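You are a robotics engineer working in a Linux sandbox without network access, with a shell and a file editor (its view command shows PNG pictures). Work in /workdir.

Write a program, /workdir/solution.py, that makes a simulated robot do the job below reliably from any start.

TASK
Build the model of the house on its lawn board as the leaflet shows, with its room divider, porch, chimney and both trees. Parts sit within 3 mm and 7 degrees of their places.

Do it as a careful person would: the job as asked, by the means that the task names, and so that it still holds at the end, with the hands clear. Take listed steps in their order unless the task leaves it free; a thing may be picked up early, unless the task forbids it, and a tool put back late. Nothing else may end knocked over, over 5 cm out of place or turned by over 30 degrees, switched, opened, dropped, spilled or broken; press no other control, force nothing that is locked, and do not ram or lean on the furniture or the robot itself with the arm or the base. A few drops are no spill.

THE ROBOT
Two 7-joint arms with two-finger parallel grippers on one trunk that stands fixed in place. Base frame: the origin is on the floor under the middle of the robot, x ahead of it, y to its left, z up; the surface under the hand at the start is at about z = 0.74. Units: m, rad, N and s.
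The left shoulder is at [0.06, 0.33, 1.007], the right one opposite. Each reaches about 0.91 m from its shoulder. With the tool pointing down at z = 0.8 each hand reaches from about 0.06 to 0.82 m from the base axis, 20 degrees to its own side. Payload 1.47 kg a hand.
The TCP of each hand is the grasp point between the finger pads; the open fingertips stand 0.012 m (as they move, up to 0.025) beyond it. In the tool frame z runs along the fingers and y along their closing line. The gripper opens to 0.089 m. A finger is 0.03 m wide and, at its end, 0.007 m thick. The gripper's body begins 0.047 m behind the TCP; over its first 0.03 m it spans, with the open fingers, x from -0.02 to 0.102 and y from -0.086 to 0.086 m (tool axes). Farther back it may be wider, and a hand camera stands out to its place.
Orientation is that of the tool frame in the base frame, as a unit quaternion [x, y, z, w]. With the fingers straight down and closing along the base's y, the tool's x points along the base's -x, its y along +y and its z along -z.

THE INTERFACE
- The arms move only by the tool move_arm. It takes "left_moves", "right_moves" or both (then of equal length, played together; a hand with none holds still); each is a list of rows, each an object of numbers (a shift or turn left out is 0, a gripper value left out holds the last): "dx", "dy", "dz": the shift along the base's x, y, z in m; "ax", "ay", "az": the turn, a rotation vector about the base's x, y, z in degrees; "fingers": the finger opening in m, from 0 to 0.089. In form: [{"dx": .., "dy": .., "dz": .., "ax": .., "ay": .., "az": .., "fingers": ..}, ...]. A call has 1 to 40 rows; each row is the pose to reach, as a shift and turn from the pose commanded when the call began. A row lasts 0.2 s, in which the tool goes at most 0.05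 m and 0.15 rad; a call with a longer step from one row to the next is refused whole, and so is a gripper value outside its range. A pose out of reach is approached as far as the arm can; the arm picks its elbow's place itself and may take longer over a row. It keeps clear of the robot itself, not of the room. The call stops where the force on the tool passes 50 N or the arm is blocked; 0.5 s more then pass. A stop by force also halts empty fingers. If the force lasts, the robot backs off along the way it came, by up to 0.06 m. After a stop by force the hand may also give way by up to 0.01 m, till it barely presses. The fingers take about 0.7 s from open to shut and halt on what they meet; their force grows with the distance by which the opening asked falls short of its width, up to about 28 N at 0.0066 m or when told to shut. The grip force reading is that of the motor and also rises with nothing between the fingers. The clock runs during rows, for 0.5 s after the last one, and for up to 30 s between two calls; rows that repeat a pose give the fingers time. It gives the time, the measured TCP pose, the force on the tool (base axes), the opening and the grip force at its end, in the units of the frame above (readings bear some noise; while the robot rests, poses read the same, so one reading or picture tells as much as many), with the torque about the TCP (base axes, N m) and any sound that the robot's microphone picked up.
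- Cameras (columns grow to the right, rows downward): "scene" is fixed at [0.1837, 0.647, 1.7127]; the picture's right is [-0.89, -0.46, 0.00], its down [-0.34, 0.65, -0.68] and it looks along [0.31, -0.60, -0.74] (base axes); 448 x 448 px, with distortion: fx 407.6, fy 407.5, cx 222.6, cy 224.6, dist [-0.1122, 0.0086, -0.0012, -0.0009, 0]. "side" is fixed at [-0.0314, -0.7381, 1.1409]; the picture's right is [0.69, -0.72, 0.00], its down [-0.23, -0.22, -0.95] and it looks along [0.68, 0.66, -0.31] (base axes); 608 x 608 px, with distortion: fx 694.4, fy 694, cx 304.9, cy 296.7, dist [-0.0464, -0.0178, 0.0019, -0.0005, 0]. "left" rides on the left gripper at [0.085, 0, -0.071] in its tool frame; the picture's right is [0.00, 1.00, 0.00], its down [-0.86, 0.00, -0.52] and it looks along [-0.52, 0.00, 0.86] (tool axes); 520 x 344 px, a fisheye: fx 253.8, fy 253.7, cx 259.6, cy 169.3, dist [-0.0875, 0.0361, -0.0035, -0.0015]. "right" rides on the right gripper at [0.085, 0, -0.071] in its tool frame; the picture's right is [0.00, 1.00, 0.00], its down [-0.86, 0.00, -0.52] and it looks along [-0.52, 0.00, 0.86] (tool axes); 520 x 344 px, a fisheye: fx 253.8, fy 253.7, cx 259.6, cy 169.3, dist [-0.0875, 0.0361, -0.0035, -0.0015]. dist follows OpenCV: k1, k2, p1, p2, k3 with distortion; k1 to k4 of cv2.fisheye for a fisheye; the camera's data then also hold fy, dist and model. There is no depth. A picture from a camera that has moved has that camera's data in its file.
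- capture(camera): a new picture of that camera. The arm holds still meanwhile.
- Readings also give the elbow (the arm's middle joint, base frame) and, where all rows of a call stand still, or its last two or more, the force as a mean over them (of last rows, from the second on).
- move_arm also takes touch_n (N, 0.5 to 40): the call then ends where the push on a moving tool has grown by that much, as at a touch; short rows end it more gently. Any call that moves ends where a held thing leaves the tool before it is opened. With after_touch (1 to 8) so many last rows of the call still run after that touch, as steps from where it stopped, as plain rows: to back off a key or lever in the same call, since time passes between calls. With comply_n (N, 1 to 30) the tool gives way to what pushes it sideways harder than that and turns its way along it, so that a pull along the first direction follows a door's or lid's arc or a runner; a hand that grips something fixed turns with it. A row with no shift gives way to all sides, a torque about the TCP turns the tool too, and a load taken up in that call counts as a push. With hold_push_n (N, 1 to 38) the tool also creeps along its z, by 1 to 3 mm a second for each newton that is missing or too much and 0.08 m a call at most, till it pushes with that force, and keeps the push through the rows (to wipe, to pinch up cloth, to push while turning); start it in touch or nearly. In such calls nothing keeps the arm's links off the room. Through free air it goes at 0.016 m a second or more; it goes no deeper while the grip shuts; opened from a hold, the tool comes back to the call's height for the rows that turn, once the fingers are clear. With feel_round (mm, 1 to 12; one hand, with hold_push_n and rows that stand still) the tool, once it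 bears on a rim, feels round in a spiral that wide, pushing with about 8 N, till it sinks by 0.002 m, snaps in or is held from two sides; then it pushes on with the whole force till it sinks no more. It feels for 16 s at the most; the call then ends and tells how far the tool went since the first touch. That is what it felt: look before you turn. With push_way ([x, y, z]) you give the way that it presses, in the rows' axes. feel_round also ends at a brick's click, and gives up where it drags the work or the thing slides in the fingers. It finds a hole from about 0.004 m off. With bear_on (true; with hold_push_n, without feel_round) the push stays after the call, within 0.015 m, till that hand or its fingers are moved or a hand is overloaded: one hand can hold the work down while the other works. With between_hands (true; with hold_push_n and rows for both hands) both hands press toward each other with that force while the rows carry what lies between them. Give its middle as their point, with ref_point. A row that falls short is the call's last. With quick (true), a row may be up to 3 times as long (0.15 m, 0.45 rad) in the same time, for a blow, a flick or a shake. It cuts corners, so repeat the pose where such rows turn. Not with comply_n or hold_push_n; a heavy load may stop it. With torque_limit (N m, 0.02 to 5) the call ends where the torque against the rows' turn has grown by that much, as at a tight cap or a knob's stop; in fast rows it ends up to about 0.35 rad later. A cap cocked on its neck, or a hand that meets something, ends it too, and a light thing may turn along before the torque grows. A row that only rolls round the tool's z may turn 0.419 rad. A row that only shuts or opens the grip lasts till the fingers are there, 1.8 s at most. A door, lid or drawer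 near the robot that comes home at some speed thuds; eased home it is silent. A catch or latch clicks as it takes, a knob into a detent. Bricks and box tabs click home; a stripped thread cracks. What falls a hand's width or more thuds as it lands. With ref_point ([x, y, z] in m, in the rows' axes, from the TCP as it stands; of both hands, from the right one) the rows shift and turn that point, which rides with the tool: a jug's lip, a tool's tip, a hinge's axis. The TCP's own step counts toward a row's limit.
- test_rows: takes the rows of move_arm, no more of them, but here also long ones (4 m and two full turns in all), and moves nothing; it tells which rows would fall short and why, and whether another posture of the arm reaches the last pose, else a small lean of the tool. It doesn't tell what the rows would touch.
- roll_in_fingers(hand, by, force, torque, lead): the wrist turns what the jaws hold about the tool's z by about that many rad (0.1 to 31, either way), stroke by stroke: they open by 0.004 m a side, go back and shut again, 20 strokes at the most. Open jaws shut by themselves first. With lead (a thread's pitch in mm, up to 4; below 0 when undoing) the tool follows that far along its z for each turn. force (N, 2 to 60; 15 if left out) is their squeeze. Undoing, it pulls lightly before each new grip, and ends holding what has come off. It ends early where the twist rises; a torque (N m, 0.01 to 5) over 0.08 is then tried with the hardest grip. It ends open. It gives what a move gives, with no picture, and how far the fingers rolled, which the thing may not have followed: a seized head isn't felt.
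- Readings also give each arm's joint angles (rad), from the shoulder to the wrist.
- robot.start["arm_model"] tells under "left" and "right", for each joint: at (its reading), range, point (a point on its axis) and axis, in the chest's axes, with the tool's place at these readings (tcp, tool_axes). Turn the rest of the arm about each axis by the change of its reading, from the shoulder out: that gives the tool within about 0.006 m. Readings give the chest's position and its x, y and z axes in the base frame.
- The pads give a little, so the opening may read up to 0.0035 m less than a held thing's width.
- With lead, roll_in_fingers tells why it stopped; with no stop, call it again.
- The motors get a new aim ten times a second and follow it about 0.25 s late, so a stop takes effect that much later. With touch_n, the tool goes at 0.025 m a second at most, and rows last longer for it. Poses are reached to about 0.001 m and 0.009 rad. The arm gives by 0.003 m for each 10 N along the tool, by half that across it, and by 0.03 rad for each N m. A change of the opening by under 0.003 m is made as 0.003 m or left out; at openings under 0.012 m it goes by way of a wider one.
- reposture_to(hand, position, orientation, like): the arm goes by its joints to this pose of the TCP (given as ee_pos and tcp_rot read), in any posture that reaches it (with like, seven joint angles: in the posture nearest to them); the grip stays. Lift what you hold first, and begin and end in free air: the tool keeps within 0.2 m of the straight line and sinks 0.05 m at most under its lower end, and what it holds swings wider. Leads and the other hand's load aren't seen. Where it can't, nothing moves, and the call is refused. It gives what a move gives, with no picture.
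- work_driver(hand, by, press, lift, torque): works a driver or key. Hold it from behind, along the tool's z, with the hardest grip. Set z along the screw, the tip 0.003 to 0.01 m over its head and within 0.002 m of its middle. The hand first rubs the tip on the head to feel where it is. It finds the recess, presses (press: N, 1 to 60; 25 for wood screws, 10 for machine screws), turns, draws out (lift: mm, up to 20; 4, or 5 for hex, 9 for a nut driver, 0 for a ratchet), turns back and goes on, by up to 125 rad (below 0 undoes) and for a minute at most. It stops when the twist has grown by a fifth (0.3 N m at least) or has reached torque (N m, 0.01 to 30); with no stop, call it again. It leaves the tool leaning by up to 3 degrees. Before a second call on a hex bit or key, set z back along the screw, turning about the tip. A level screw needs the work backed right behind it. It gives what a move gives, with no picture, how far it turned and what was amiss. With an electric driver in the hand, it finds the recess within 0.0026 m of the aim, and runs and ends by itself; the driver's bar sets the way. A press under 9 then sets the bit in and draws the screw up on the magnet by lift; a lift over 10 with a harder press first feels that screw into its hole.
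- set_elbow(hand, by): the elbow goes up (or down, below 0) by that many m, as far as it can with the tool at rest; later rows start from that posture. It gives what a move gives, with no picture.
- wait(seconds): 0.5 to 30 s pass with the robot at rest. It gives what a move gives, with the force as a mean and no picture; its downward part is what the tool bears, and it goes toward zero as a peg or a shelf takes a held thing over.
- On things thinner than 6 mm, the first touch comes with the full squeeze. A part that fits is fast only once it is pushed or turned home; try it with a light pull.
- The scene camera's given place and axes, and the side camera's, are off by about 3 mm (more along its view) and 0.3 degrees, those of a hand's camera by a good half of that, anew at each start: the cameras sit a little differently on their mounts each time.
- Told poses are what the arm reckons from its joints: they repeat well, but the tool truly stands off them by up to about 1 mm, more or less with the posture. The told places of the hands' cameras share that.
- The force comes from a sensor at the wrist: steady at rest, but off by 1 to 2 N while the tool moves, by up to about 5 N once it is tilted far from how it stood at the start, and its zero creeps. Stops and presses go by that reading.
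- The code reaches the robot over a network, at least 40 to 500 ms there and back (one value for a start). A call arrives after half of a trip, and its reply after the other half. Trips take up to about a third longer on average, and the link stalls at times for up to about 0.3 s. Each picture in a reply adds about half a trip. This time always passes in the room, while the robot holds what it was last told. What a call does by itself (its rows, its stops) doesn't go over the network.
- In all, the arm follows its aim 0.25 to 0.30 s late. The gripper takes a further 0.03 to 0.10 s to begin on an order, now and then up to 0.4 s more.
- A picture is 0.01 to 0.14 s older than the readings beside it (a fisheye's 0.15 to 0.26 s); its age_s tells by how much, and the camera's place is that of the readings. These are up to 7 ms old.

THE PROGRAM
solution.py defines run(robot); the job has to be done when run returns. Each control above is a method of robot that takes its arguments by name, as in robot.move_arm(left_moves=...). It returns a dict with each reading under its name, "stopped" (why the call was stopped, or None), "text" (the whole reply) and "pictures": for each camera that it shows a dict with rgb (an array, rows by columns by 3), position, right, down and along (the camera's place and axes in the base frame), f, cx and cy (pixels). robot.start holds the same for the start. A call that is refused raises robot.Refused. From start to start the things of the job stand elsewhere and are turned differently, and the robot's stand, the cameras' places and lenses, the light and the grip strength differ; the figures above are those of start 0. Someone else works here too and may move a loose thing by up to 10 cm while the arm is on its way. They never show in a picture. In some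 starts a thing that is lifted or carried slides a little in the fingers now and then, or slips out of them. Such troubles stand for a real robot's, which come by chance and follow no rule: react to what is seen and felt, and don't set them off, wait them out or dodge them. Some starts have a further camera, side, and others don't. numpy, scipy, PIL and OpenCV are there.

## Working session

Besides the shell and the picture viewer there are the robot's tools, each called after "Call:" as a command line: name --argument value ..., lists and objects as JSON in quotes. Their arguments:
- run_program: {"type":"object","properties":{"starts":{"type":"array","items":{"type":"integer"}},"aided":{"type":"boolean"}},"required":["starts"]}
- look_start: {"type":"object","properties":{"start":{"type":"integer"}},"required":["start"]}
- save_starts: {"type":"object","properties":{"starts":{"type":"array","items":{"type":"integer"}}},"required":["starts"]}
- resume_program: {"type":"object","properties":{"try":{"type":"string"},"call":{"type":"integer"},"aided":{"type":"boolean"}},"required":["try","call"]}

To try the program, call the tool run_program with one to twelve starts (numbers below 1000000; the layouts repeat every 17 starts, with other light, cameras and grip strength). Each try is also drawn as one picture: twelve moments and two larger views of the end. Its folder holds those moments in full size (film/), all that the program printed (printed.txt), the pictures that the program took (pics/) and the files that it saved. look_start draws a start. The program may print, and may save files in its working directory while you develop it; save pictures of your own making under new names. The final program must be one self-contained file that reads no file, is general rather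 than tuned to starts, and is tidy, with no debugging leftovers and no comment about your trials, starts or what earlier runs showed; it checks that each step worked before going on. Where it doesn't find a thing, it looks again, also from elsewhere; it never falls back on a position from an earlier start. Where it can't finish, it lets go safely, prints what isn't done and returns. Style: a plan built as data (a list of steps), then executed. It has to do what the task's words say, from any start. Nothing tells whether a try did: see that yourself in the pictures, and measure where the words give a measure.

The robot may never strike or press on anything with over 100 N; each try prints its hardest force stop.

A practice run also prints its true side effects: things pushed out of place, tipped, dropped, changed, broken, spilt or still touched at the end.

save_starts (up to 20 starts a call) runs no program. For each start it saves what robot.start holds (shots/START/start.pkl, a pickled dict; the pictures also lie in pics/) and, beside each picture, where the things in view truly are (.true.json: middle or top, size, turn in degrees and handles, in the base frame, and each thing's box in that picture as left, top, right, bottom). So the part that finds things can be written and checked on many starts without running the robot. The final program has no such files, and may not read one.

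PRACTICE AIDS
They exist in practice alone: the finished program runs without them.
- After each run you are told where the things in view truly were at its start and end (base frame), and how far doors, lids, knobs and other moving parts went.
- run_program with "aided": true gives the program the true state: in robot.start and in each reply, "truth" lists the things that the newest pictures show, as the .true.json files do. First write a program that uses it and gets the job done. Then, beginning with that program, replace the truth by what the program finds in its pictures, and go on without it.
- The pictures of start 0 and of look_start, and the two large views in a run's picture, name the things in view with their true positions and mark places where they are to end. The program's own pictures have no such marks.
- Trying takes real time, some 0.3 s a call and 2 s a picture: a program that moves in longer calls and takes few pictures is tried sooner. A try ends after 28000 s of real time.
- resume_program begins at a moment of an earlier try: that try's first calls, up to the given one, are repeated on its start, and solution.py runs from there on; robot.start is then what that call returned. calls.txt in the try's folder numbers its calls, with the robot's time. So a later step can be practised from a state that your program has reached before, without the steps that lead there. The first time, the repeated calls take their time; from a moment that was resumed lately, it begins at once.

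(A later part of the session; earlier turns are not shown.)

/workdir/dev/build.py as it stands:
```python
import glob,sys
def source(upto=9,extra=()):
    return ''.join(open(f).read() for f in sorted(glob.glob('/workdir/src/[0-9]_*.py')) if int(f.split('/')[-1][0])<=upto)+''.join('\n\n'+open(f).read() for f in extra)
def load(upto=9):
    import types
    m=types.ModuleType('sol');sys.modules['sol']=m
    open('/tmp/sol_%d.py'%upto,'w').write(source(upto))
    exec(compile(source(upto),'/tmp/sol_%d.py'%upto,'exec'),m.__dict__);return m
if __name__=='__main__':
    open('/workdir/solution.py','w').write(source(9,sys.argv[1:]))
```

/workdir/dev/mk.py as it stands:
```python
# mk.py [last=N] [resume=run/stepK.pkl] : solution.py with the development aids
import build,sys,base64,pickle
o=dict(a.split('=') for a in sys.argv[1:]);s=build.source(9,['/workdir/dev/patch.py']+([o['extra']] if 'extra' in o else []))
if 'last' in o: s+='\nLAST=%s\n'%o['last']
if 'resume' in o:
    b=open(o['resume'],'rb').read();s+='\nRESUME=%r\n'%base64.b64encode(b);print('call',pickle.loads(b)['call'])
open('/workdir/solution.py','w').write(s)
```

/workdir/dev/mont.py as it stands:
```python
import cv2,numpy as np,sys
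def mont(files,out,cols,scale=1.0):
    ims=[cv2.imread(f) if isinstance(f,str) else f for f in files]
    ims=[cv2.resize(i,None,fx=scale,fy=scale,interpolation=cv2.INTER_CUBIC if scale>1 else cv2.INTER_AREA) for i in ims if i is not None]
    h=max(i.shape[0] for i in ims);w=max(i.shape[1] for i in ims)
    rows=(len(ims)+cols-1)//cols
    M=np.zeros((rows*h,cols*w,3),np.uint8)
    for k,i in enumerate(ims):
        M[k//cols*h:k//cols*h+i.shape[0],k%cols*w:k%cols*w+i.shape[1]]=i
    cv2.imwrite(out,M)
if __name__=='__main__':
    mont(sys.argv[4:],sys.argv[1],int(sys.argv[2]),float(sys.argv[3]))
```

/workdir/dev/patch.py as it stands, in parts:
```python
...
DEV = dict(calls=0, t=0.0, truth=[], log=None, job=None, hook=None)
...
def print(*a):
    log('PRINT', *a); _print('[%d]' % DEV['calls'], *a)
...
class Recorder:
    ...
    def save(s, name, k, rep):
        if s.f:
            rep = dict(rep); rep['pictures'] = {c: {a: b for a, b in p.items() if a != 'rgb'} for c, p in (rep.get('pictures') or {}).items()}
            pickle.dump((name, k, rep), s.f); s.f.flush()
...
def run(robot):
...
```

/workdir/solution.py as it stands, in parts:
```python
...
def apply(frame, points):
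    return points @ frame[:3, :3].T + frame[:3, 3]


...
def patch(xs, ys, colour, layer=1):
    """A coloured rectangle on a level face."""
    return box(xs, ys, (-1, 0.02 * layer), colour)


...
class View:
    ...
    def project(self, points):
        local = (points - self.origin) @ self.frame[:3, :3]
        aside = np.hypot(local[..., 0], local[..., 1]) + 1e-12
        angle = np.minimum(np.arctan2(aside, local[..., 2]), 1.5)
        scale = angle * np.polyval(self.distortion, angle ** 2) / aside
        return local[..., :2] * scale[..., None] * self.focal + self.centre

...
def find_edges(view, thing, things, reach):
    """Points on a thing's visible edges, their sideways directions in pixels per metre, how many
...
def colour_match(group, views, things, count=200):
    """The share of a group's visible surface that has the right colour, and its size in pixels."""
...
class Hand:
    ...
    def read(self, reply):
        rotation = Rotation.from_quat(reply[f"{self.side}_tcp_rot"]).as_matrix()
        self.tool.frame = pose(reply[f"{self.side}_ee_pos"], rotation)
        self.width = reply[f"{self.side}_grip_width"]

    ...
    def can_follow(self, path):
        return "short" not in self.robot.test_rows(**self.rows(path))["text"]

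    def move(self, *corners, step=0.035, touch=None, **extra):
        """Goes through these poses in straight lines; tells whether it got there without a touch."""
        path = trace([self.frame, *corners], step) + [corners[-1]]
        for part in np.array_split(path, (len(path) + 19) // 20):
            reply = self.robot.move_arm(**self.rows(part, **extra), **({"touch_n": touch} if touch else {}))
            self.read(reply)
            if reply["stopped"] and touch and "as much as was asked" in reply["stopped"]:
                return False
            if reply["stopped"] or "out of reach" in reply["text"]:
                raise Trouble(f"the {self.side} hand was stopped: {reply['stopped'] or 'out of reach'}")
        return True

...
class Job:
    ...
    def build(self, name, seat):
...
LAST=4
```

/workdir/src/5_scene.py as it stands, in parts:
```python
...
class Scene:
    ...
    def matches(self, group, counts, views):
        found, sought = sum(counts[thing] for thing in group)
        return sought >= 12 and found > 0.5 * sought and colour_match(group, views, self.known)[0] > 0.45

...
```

```bash
cd /workdir; python3 - <<'E'
p='src/5_scene.py';s=open(p).read()
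s=s.replace('''        return sought >= 12 and found > 0.5 * sought and colour_match(group, views, self.known)[0] > 0.45''','''        share = colour_match(group, views, self.known)[0]
        return sought >= 12 and found > 0.5 * sought and share > (0.2 if found > 0.8 * sought else 0.45)''')
open(p,'w').write(s)
E
cat > dev/replay.py <<'E'
# replay.py RUN [show=call,call] [own=1] [upto=call]: replays a try offline; overlays of the fits at those calls go to view/a.png
import build,sys,pickle,glob,cv2,numpy as np,types,os,re
from mont import mont
class Refused(Exception): pass
class End(BaseException): pass
def records(run):
    f=open(run+'/rec.pkl','rb');out=[]
    while True:
        try: out.append(pickle.load(f))
        except Exception: return out
def rundir(a): return sorted(glob.glob('/workdir/runs/%03d_start%s'%(int(a.split('.')[0]),a.split('.')[1] if '.' in a else '*')))[0]
class Fake:
    def __init__(s,run,upto=10**9):
        s.fake=1;s.logfile='/tmp/replay.txt';s.Refused=Refused;s.run=run;s.rec=records(run);s.k=0;s.upto=upto
        s.pics=sorted(p for p in glob.glob(run+'/pics/*.png') if not os.path.basename(p).startswith('000_'));s.pics.sort(key=lambda p:int(os.path.basename(p).split('_')[0]))
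        n=sum(r[0]=='capture' for r in s.rec);s.pics=s.pics[len(s.pics)-n:];s.start=s.rec[0][2]
        for c,p in s.start['pictures'].items():
            im=cv2.imread(f'{run}/pics/000_{c}.png');p['rgb']=np.zeros((2,2,3)) if im is None else im[...,::-1]
    def __getattr__(s,name):
        def call(**k):
            while True:
                s.k+=1
                if s.k>=len(s.rec) or s.S.DEV['calls']>s.upto: raise End()
                n,_,rep=s.rec[s.k]
                if n==name: break
                if n=='capture' and name=='move_arm':
                    s.k-=1;s.S.DEV['calls']-=1;return s.last
                if n=='capture': print('diverged at',s.S.DEV['calls'],name,n);raise End()
                s.S.DEV['calls']+=1
            if 'refused' in rep: raise Refused(rep['refused'])
            if name=='capture': rep['pictures'][k['camera']]['rgb']=cv2.imread(s.pics.pop(0))[...,::-1]
            elif name!='test_rows': s.last=rep
            return rep
        return call
def draw(S,v,group,things,focus,size=520,reach=3,pad=25):
    im=np.clip(255*(v.image[...,::-1]/255)**.7,0,255).astype(np.uint8);pts=[]
    for t in group:
        P,W,o,w,d=S.find_edges(v,t,[*group,*things],reach)
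        if len(P): pts.append((v.project(P),w))
    a=v.project(S.apply(focus.frame,focus.shape.hull));lo=np.clip(a.min(0)-pad,0,[480,300]).astype(int);hi=np.maximum(np.minimum(a.max(0)+pad,[520,344]).astype(int),lo+40)
    im=im[lo[1]:hi[1],lo[0]:hi[0]];sc=size/max(im.shape[:2]);im=cv2.resize(im,None,fx=sc,fy=sc,interpolation=cv2.INTER_CUBIC)
    for a,w in pts:
        for p,k in zip(a,w): cv2.circle(im,tuple(np.round(((p-lo+.5)*sc-.5)*16).astype(int)),14,(0,255,255) if k>.15 else (255,0,255),-1,cv2.LINE_AA,4)
    im=im[::-1,::-1].copy();cv2.putText(im,'%d %s'%(v.call,focus.name),(3,14),0,.5,(0,0,255),1);return im
def load(run,own=False):
    old=open(run+'/solution.py').read()
    src=old if own else build.source(9,['/workdir/dev/patch.py'])+'\n'+'\n'.join(re.findall(r'^(?:LAST|RESUME)=.*$',old,re.M))
    open('/tmp/replay_src.py','w').write(src);S=types.ModuleType('sol');sys.modules['sol']=S;exec(compile(src,'/tmp/replay_src.py','exec'),S.__dict__);return S
def play(run,own=False,upto=10**9,hook=None):
    S=load(run,own);r=Fake(run,upto);r.S=S
    if hook: S.DEV['hook']=lambda *a:hook(S,*a)
    try: S.run(r)
    except End: pass
    return S
if __name__=='__main__':
    o=dict(a.split('=') for a in sys.argv[2:]);show=[int(x) for x in o.get('show','').split(',') if x];ims={}
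    def hook(S,fr,views,things,counts):
        for v in views:
            if v.call in show and things and (fr[0].members[0].name==o.get('name',fr[0].members[0].name)): ims[v.call]=draw(S,v,list(counts),things,fr[0].members[0],int(o.get('size',400)),pad=int(o.get('pad',25)))
    play(rundir(sys.argv[1]),'own' in o,int(o.get('upto',max(show)+1 if show else 10**9)),hook)
    if ims: mont([ims[k] for k in sorted(ims)],'/workdir/view/a.png',min(len(ims),int(o.get('cols',4))))
E
python3 dev/mk.py
```

```text
(no output)
```

Call:
run_program --starts '[8,2]' --aided true

```text
start 8: the program ran to its end; ended at 124 s after 85 calls; force stops 0; side effects: model door is still touched; picture: runs/010_start8/film.png
truly, at the start (base frame, m): room divider middle [0.503, 0.373, 0.784], turned -97.0 degrees; doorway wall middle [0.547, 0.368, 0.788], turned -97.0 degrees; window wall middle [0.59, 0.363, 0.788], turned -97.0 degrees; gable wall middle [0.634, 0.358, 0.806], turned -97.0 degrees; gable wall middle [0.678, 0.353, 0.806], turned -97.0 degrees; model door middle [0.422, -0.154, 0.777], turned -87.0 degrees; porch column middle [0.425, -0.21, 0.782], turned -87.0 degrees; porch column middle [0.428, -0.265, 0.782], turned -87.0 degrees; model fir middle [0.384, 0.068, 0.755], turned 165.0 degrees; model maple middle [0.481, -0.207, 0.782], turned -87.0 degrees; model chimney middle [0.484, -0.263, 0.818], turned -87.0 degrees; porch canopy middle [0.428, -0.05, 0.745], turned -98.0 degrees; model roof middle [0.621, -0.23, 0.771], turned -85.0 degrees; small parts holder middle [0.453, -0.208, 0.749], turned -87.0 degrees; lawn board middle [0.58, 0.05, 0.75], turned -90.0 degrees; wall holder middle [0.59, 0.363, 0.749], turned -97.0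 degrees
truly, at the end (base frame, m): room divider middle [0.605, 0.085, 0.786], turned 180.0 degrees; doorway wall middle [0.547, 0.368, 0.788], turned -97.0 degrees; window wall middle [0.59, 0.363, 0.788], turned -97.0 degrees; gable wall middle [0.634, 0.358, 0.806], turned -97.0 degrees; gable wall middle [0.678, 0.353, 0.806], turned -97.0 degrees; model door middle [0.554, 0.051, 0.779], turned -90.0 degrees; porch column middle [0.425, -0.21, 0.782], turned -87.0 degrees; porch column middle [0.428, -0.266, 0.782], turned -87.0 degrees; model fir middle [0.384, 0.068, 0.755], turned 165.0 degrees; model maple middle [0.481, -0.207, 0.782], turned -87.0 degrees; model chimney middle [0.484, -0.262, 0.818], turned -87.0 degrees; porch canopy middle [0.428, -0.05, 0.745], turned -98.0 degrees; model roof middle [0.621, -0.23, 0.771], turned -85.0 degrees; lawn board middle [0.58, 0.05, 0.75], turned -90.0 degrees; wall holder middle [0.59, 0.363, 0.749], turned -97.0 degrees; small parts holder middle [0.453, -0.208, 0.749], turned -87.0 degrees
[85] door: the door is not where it should be
[85] Stopped, because the door is still in the hand. Not done: build door, build doorway wall, draw_near board, build window wall, build gable, build gable, push_back rack, build column, build column, build canopy, build roof, build chimney, push_back board, build maple, build fir, inspect

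start 2: the program ran to its end; ended at 407 s after 280 calls; force stops 0; side effects: model column0 is still touched; picture: runs/010_start2/film.png
truly, at the start (base frame, m): room divider middle [0.629, 0.394, 0.784], turned -120.0 degrees; doorway wall middle [0.667, 0.372, 0.788], turned -120.0 degrees; window wall middle [0.705, 0.35, 0.788], turned -120.0 degrees; gable wall middle [0.743, 0.328, 0.806], turned -120.0 degrees; gable wall middle [0.781, 0.306, 0.806], turned -120.0 degrees; model door middle [0.544, -0.145, 0.777], turned -89.0 degrees; porch column middle [0.544, -0.201, 0.782], turned -89.0 degrees; porch column middle [0.545, -0.257, 0.782], turned -89.0 degrees; model fir middle [0.521, -0.03, 0.765], turned 173.0 degrees; model maple middle [0.515, -0.39, 0.772], turned 32.0 degrees; model chimney middle [0.601, -0.257, 0.818], turned -89.0 degrees; porch canopy middle [0.52, -0.038, 0.745], turned -116.0 degrees; model roof middle [0.739, -0.332, 0.771], turned -100.0 degrees; small parts holder middle [0.572, -0.201, 0.749], turned -89.0 degrees; lawn board middle [0.68, 0.05, 0.75], turned -90.0 degrees; wall holder middle [0.705, 0.35, 0.749], turned -120.0 degrees
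truly, at the end (base frame, m): room divider middle [0.705, 0.085, 0.786], turned 180.0 degrees; doorway wall middle [0.654, 0.05, 0.79], turned -90.0 degrees; window wall middle [0.756, 0.05, 0.79], turned 90.0 degrees; gable wall middle [0.705, -0.032, 0.808], turned -180.0 degrees; gable wall middle [0.705, 0.131, 0.808], turned 180.0 degrees; model door middle [0.654, 0.05, 0.779], turned -90.0 degrees; porch column middle [0.626, 0.077, 0.834], turned -90.0 degrees; porch column middle [0.545, -0.257, 0.782], turned -90.0 degrees; model fir middle [0.521, -0.03, 0.765], turned 173.0 degrees; model maple middle [0.515, -0.39, 0.772], turned 32.0 degrees; model chimney middle [0.601, -0.257, 0.818], turned -89.0 degrees; porch canopy middle [0.52, -0.038, 0.745], turned -116.0 degrees; model roof middle [0.739, -0.332, 0.771], turned -100.0 degrees; lawn board middle [0.68, 0.05, 0.75], turned -90.0 degrees; wall holder middle [0.705, 0.35, 0.749], turned -120.0 degrees; small parts holder middle [0.573, -0.201, 0.749], turned -89.0 degrees
[280] column: the column is not where it should be
[280] Stopped, because the column is still in the hand. Not done: build column, build column, build canopy, build roof, build chimney, push_back board, build maple, build fir, inspect
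```

```bash
cd /workdir; ls; ls src dev runs; wc -l src/*
```

```text
dev
pics
runs
shots
solution.py
src
start0
view
dev:
build.py
cal.pkl
cal_board.pkl
ex1.py
ex2.py
ex3.py
ex4.py
ex5.py
ex6.py
exlib.py
firs.pkl
geo.py
kin.py
lay.py
mk.py
mont.py
patch.py
poses.pkl
replay.py
rot.py
sim.py
simall.sh
summ.py
t1.py
t10.py
t11.py
t12.py
t13.py
t2.py
t3.py
t4.py
t5.py
t6.py
t7.py
t8.py
t9.py
vis.py

runs:
002_start0
003_start0
004_start0
005_start0
006_start0
006_start1
006_start2
006_start3
006_start4
006_start5
007_start0
008_start8
009_start8
010_start2
010_start8

src:
1_geometry.py
2_models.py
3_vision.py
4_arms.py
5_scene.py
6_planner.py
7_job.py
  188 src/1_geometry.py
  179 src/2_models.py
  337 src/3_vision.py
  149 src/4_arms.py
  104 src/5_scene.py
  233 src/6_planner.py
  418 src/7_job.py
 1608 total
```

```bash
cd /workdir; cat src/1_*.py src/2_*.py
```

```text
"""Builds the model house on its lawn board, in the order of the leaflet.

The program keeps a small 3D model of every part, fits these models to the pictures of the
two hand cameras, and plans each grasp against them.  Lengths are in metres, except in the
part drawings and wherever MM stands beside a number.
"""
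import itertools
from dataclasses import dataclass
from functools import lru_cache

import cv2
import numpy as np
from scipy.spatial import ConvexHull
from scipy.spatial.transform import Rotation

MM = 1e-3
X, Y, Z = np.eye(3)
HANDS = ("left", "right")


class Trouble(Exception):
    """A step did not work out as planned."""


# ---------------------------------------------------------------------------- geometry

def unit(vectors):
    return vectors / (np.linalg.norm(vectors, axis=-1, keepdims=True) + 1e-12)


def turn(vectors):
    """Rotation matrices of rotation vectors."""
    return Rotation.from_rotvec(vectors).as_matrix()


def turn_vector(matrices):
    return Rotation.from_matrix(matrices).as_rotvec()


def about(axis, degrees):
    return turn(np.radians(degrees) * np.asarray(axis, float))


def pose(position=(0, 0, 0), rotation=np.eye(3)):
    matrix = np.eye(4)
    matrix[:3, :3], matrix[:3, 3] = rotation, position
    return matrix


def inverse(frame):
    return pose(-frame[:3, :3].T @ frame[:3, 3], frame[:3, :3].T)


def apply(frame, points):
    return points @ frame[:3, :3].T + frame[:3, 3]


def shifted(frame, shift):
    return pose(frame[:3, 3] + shift, frame[:3, :3])


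def turned(frame, rotation, pivot):
    return pose(pivot + rotation @ (frame[:3, 3] - pivot), rotation @ frame[:3, :3])


def between(first, second, share):
    rotation = turn(share * turn_vector(second[:3, :3] @ first[:3, :3].T)) @ first[:3, :3]
    return pose((1 - share) * first[:3, 3] + share * second[:3, 3], rotation)


def trace(corners, step, angle=7.5):
    """Poses in small steps along straight lines through these ones, without the first."""
    path = []
    for first, second in zip(corners, corners[1:]):
        count = int(np.max(np.divide(gap(first, second), (step, angle)))) + 1
        path += [between(first, second, (k + 1) / count) for k in range(count)]
    return path


def gap(first, second):
    """Distance and angle in degrees between two poses."""
    angle = np.linalg.norm(turn_vector(second[:3, :3] @ first[:3, :3].T))
    return np.linalg.norm(second[:3, 3] - first[:3, 3]), np.degrees(angle)


def slant(first, second):
    """Angle in degrees between two unit vectors."""
    return np.degrees(np.arccos(np.clip(first @ second, -1, 1)))


def swing(first, second):
    """The smallest rotation that takes one unit vector to another."""
    return about(unit(np.cross(first, second)), slant(first, second))


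class Solid:
    """A convex body of one colour, given by its corners in millimetres."""

    def __init__(self, corners, colour):
        self.corners, self.colour = np.array(corners, float) * MM, colour
        hull = ConvexHull(self.corners)
        normals = hull.equations[:, :3]
        kinds, face = np.unique(np.argmax(normals @ normals.T > 0.99999, axis=1), return_inverse=True)
        self.planes = hull.equations[kinds]
        self.triangles, self.normals = self.corners[hull.simplices], normals
        self.edges = [(*self.corners[np.delete(hull.simplices[i], k)], normals[i], normals[j])
                      for i, others in enumerate(hull.neighbors) for k, j in enumerate(others)
                      if face[i] < face[j]]


def box(xs, ys, zs, colour):
    return Solid(list(itertools.product(xs, ys, zs)), colour)


def plate(outline, ys, colour):
    """A plate with this outline in x and z."""
    return Solid([(x, y, z) for x, z in outline for y in ys], colour)


def lathe(profile, colour, middle=(0, 0), sides=20):
    """A round body from pairs of radius and height."""
    angles = np.arange(sides) * 2 * np.pi / sides
    return Solid([(middle[0] + r * np.cos(a), middle[1] + r * np.sin(a), z)
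                  for r, z in profile for a in angles], colour)


class Shape:
    """A union of solids, with points along its edges and on its surface."""

    def __init__(self, solids, spacing=3 * MM):
        self.planes = np.vstack([solid.planes for solid in solids])
        counts = [len(solid.planes) for solid in solids]
        self.firsts = np.cumsum([0] + counts[:-1])
        self.owner = np.repeat(np.arange(len(solids)), counts)
        self.colours = np.array([COLOUR_NAMES.index(solid.colour) for solid in solids])
        corners = np.vstack([solid.corners for solid in solids])
        self.hull = corners[ConvexHull(corners).vertices]
        self.middle = (corners.min(0) + corners.max(0)) / 2
        self.radius = np.linalg.norm(corners - self.middle, axis=1).max()
        random = np.random.default_rng(0)
        self._sample_edges(solids, spacing, random)
        self._sample_surface(solids, spacing, random)

    def _sample_edges(self, solids, spacing, random):
        rows = []
        for start, end, first, second in (edge for solid in solids for edge in solid.edges):
            length = np.linalg.norm(end - start)
            count = max(1, round(length / spacing * 2))
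            for share in (np.arange(count) + 0.5) / count:
                rows.append([*(start + share * (end - start)), *unit(end - start), *first, *second,
                             length / count * random.random() ** -1])
        rows = np.array(rows)
        rows = rows[self.depth(rows[:, :3]) > -0.3 * MM]
        self.edge_points, self.edge_ways = rows[:, :3], rows[:, 3:6]
        self.edge_normals, self.edge_rank = (rows[:, 6:9], rows[:, 9:12]), rows[:, 12]
        self.edge_sharp = np.sum(rows[:, 6:9] * rows[:, 9:12], axis=1) < 0.8

    def _sample_surface(self, solids, spacing, random):
        triangles = np.vstack([solid.triangles for solid in solids])
        normals = np.vstack([solid.normals for solid in solids])
        colours = np.repeat(self.colours, [len(solid.triangles) for solid in solids])
        sides = triangles[:, 1:] - triangles[:, :1]
        areas = np.linalg.norm(np.cross(sides[:, 0], sides[:, 1]), axis=1) / 2
        count = max(600, int(areas.sum() / spacing ** 2))
        chosen = random.choice(len(areas), count, p=areas / areas.sum())
        points = np.einsum("nk,nkd->nd", random.dirichlet(np.ones(3), count), triangles[chosen])
        outer = self.depth(points + 0.01 * MM * normals[chosen]) > 0
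        self.points, self.normals = points[outer], normals[chosen][outer]
        self.point_colours, self.area = colours[chosen][outer], areas.sum() * outer.mean()
        self.cloud = np.vstack([self.points, self.edge_points[self.edge_sharp][::2], self.hull])

    def depth(self, points):
        """Roughly how far the points lie outside the shape; below zero they are inside."""
        heights = points @ self.planes[:, :3].T + self.planes[:, 3]
        return np.maximum.reduceat(heights, self.firsts, axis=1).min(axis=1)

    def cast(self, origin, ways):
        """Distance, colour and surface normal where rays from one origin meet the shape."""
        slopes = ways @ self.planes[:, :3].T
        slopes[slopes == 0] = 1e-12
        reach = -(self.planes[:, :3] @ origin + self.planes[:, 3]) / slopes
        entries = np.where(slopes < 0, reach, -np.inf)
        enter = np.maximum.reduceat(entries, self.firsts, axis=1)
        leave = np.minimum.reduceat(np.where(slopes > 0, reach, np.inf), self.firsts, axis=1)
        enter[(enter > leave) | (enter < 0)] = np.inf
        solid = enter.argmin(axis=1)
        plane = np.where(self.owner == solid[:, None], entries, -np.inf).argmax(axis=1)
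        return enter.min(axis=1), self.colours[solid], self.planes[plane, :3]


# ---------------------------------------------------------------------------- the kit

# Mean and spread of log(red / green), log(blue / green) and log brightness, against the table.
COLOURS = {
    "table": (0.0, 0.0, -0.1, 0.018, 0.018, 0.17),
    "lawn": (-0.26, -0.5, -0.45, 0.03, 0.05, 0.18),
    "soil": (0.2, -0.2, -1.35, 0.06, 0.09, 0.2),
    "floor": (0.23, -0.4, -0.2, 0.025, 0.04, 0.2),
    "white": (0.01, -0.045, 0.0, 0.018, 0.028, 0.28),
    "hole": (0.15, -0.28, -1.3, 0.15, 0.2, 0.45),
    "wood": (0.2, -0.32, -0.3, 0.03, 0.045, 0.28),
    "yellow": (0.22, -0.96, -0.45, 0.04, 0.13, 0.28),
    "cream": (0.06, -0.15, -0.25, 0.027, 0.04, 0.33),
    "blue": (-0.13, 0.09, -0.45, 0.027, 0.03, 0.3),
    "pane": (-0.05, 0.04, -0.8, 0.06, 0.07, 0.33),
    "red": (0.8, -0.15, -0.8, 0.13, 0.1, 0.3),
    "brick": (0.47, -0.14, -0.7, 0.08, 0.045, 0.25),
    "stone": (0.0, -0.03, -0.2, 0.018, 0.022, 0.25),
    "slate": (-0.05, 0.08, -0.65, 0.02, 0.027, 0.22),
    "orange": (0.5, -0.63, -0.5, 0.05, 0.07, 0.28),
    "bark": (0.22, -0.25, -0.85, 0.07, 0.08, 0.28),
    "needles": (-0.33, -0.24, -0.9, 0.05, 0.05, 0.25),
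    "black": (0.01, -0.03, -1.4, 0.04, 0.06, 0.25),
}
COLOUR_NAMES = list(COLOURS)

FOOT = 8            # how deep a foot goes into its slot
BOARD_HEIGHT = 20
STAND_HEIGHT = 18
PITCH = 36 / 55     # slope of the roof
RIDGE = 48.5        # height of the roof's underside, at the ridge, over its lowest edge


def patch(xs, ys, colour, layer=1):
    """A coloured rectangle on a level face."""
    return box(xs, ys, (-1, 0.02 * layer), colour)


def bore(middle, radius):
    return lathe([(radius, -1), (radius, 0.06)], "hole", middle, sides=12)


def slot(middle, length, width=8):
    (x, y), a, b = middle, length / 2 + 0.1, width / 2 + 0.1
    return patch((x - a, x + a), (y - b, y + b), "hole", layer=3)


def tab(middle, length, width=8, colour="wood", height=FOOT + 1):
    rings = [(-1, 0), (0, 3), (0, height)]
    return Solid([(middle + i * (length / 2 + less), j * (width / 2 + less), z)
                  for less, z in rings for i in (-1, 1) for j in (-1, 1)], colour)


def window(x):
    return box((x - 10.8, x + 10.8), (-4.1, 4.1), (34.3, 58), "pane")


def post(radius, height, colour):
    return lathe([(radius - 1, 0), (radius, 3), (radius, height)], colour)


def board_shape():
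    solids = [box((-150, 150), (-100, 100), (-BOARD_HEIGHT, 0), "soil"),
              patch((-150, 150), (-100, 100), "lawn"), patch((-85.2, 85.2), (-30.1, 80.1), "floor", 2),
              patch((-40.2, 40.2), (-72, -30.1), "white", 2), patch((-16.2, 16.2), (-100, -72), "white", 2),
              slot((0, 76), 120), slot((0, -26), 16), slot((-35, 25), 8, 60), slot((50, 53), 18, 18)]
    for side in (-1, 1):
        solids += [slot((81 * side, 25), 8, 80), slot((43 * side, -26), 40),
                   bore((28 * side, -54), 5.2), bore((122 * side, -55), 4.1)]
    return Shape(solids, spacing=5 * MM)


def roof_shape():
    def slab(section, side, ys, colour):
        return Solid([(x, side * y, RIDGE - PITCH * y + z) for x, z in section for y in ys], colour)

    solids = [box((-96, 96), (-4.8, 4.8), (RIDGE, 63), "slate"),
              slab(itertools.product((40, 60), (4.6, 5.7)), 1, (18, 38), "hole")]
    for side in (-1, 1):
        solids.append(slab(itertools.product((-96, 96), (0, 5.6)), side, (0, 66.2), "slate"))
        solids += [slab([(86 * end, 1), (92 * end, 1), (92 * end, -5.2), (91 * end, -5.2)], side, (0, 66), "white")
                   for end in (-1, 1)]
    return Shape(solids, spacing=4 * MM)


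def make_shapes():
    ball = [(19 * np.sin(a), 44 - 19 * np.cos(a)) for a in np.linspace(0.15, np.pi - 0.15, 10)]
    tiers = [[(17, 26.3), (17, 34.3), (8.5, 46)], [(13.5, 44.5), (13.5, 51.5), (7, 66)],
             [(9, 64), (9, 69.5), (2.5, 85)]]
    return {
        "board": board_shape(),
        "rack": Shape([box((-82, 82), (-110, 110), (-STAND_HEIGHT, 0), "wood"),
                       slot((0, -88), 60), slot((-43, -44), 40), slot((43, -44), 40),
                       slot((0, 0), 120), slot((0, 44), 80), slot((0, 88), 80)], spacing=5 * MM),
        "holder": Shape([box((-80, 80), (-50, 50), (-STAND_HEIGHT, 0), "wood"),
                         slot((-56, -28), 16), bore((0, -28), 5.2), bore((56, -28), 5.2),
                         bore((-56, 28), 4.1), bore((0, 28), 4.1), slot((56, 28), 18, 18)], spacing=4 * MM),
        "divider": Shape([box((-46.5, 46.5), (-4, 4), (FOOT, 68), "yellow"), tab(0, 60)]),
        "door": Shape([box((-12, 12), (-4, 4), (FOOT, 52), "red"), tab(0, 16)], spacing=2 * MM),
        "doorway wall": Shape([box((-76.5, -13), (-4, 4), (FOOT, 75), "cream"),
                               box((13, 76.5), (-4, 4), (FOOT, 75), "cream"),
                               box((-20, 20), (-4, 4), (54, 75), "cream"),
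                               tab(-43, 40), tab(43, 40), window(-52), window(52)]),
        "window wall": Shape([box((-76.5, 76.5), (-4, 4), (FOOT, 75), "cream"), tab(0, 120),
                              window(-50), window(0), window(50)]),
        "gable": Shape([plate([(-55, FOOT), (55, FOOT), (55, 75), (0, 111), (-55, 75)], (-4, 4), "blue"),
                        tab(0, 80), window(0)]),
        "column": Shape([post(5, 56, "white"), lathe([(2.6, 55), (2.6, 61.5), (1.8, 64)], "white", sides=12)],
                        spacing=2 * MM),
        "canopy": Shape([box((-23, 23), (-40, 40), (0, 10), "slate")]
                        + [lathe([(2.9, -0.06), (2.9, 10.06)], "hole", (0, y), 12) for y in (-28, 28)]),
        "roof": roof_shape(),
        "chimney": Shape([tab(0, 17.7, 17.7, "brick", 132), box((-11, 11), (-11, 11), (130.5, 136), "stone")]),
        "maple": Shape([post(4, 28, "bark"), lathe(ball, "orange", sides=24)], spacing=2 * MM),
        "fir": Shape([post(4, 28, "bark")] + [lathe(tier, "needles") for tier in tiers], spacing=2 * MM),
    }


SHAPES = make_shapes()
ROUND = ("column", "maple", "fir")
TURNS_ALIKE = {"roof": 1, "chimney": 4, **dict.fromkeys(ROUND, 24)}

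# The ways in which a part can lie on a level surface: turns away from upright.
LYING = {"column": [(Y, 90)], "chimney": [(Y, 89)], "fir": [(Y, 101), (Y, 64)], "maple": [(Y, 70)],
         "roof": [(X, 138), (X, -138)], "canopy": [(Y, 90)]}


def socket(x, y, degrees=0, z=-FOOT):
    """The pose of a part on a board or stand, from millimetres."""
    return pose(np.array([x, y, z]) * MM, about(Z, degrees))


STOCK = {
    "rack": [("divider", socket(0, -88)), ("doorway wall", socket(0, -44)), ("window wall", socket(0, 0)),
             ("gable", socket(0, 44)), ("gable", socket(0, 88))],
    "holder": [("door", socket(-56, -28)), ("column", socket(0, -28)), ("column", socket(56, -28)),
               ("chimney", socket(56, 28))],
}
TREE_SOCKETS = [socket(-56, 28), socket(0, 28)]


class Thing:
    """Something on the table and where it is believed to be; it moves with its base, if it has one."""

    def __init__(self, name, shape, local=None, base=None):
        self.name, self.shape, self.local, self.base = name, shape, local, base

    @property
    def frame(self):
        return self.local if self.base is None else self.base.frame @ self.local

    @frame.setter
    def frame(self, frame):
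        self.local = frame if self.base is None else inverse(self.base.frame) @ frame

    @property
    def middle(self):
        return apply(self.frame, self.shape.middle)

    def attach(self, base):
        frame, self.base = self.frame, base
        self.frame = frame

    def symmetries(self):
        count = TURNS_ALIKE.get(self.name, 2)
        return np.array([pose(rotation=about(Z, 360 * k / count)) for k in range(count)])

    def resting(self, rotation, level):
        """The pose over the origin in which it touches a level surface."""
        return pose((0, 0, level - (self.shape.hull @ rotation[2]).min()), rotation)

    def error(self, goal):
        """Distance and angle from a pose, allowing for its symmetry."""
        distance = np.linalg.norm(self.middle - apply(goal, self.shape.middle))
        if self.name in ROUND:
            return distance, slant(self.frame[:3, 2], goal[:3, 2])
        return distance, min(gap(self.frame, goal @ symmetry)[1] for symmetry in self.symmetries())
```

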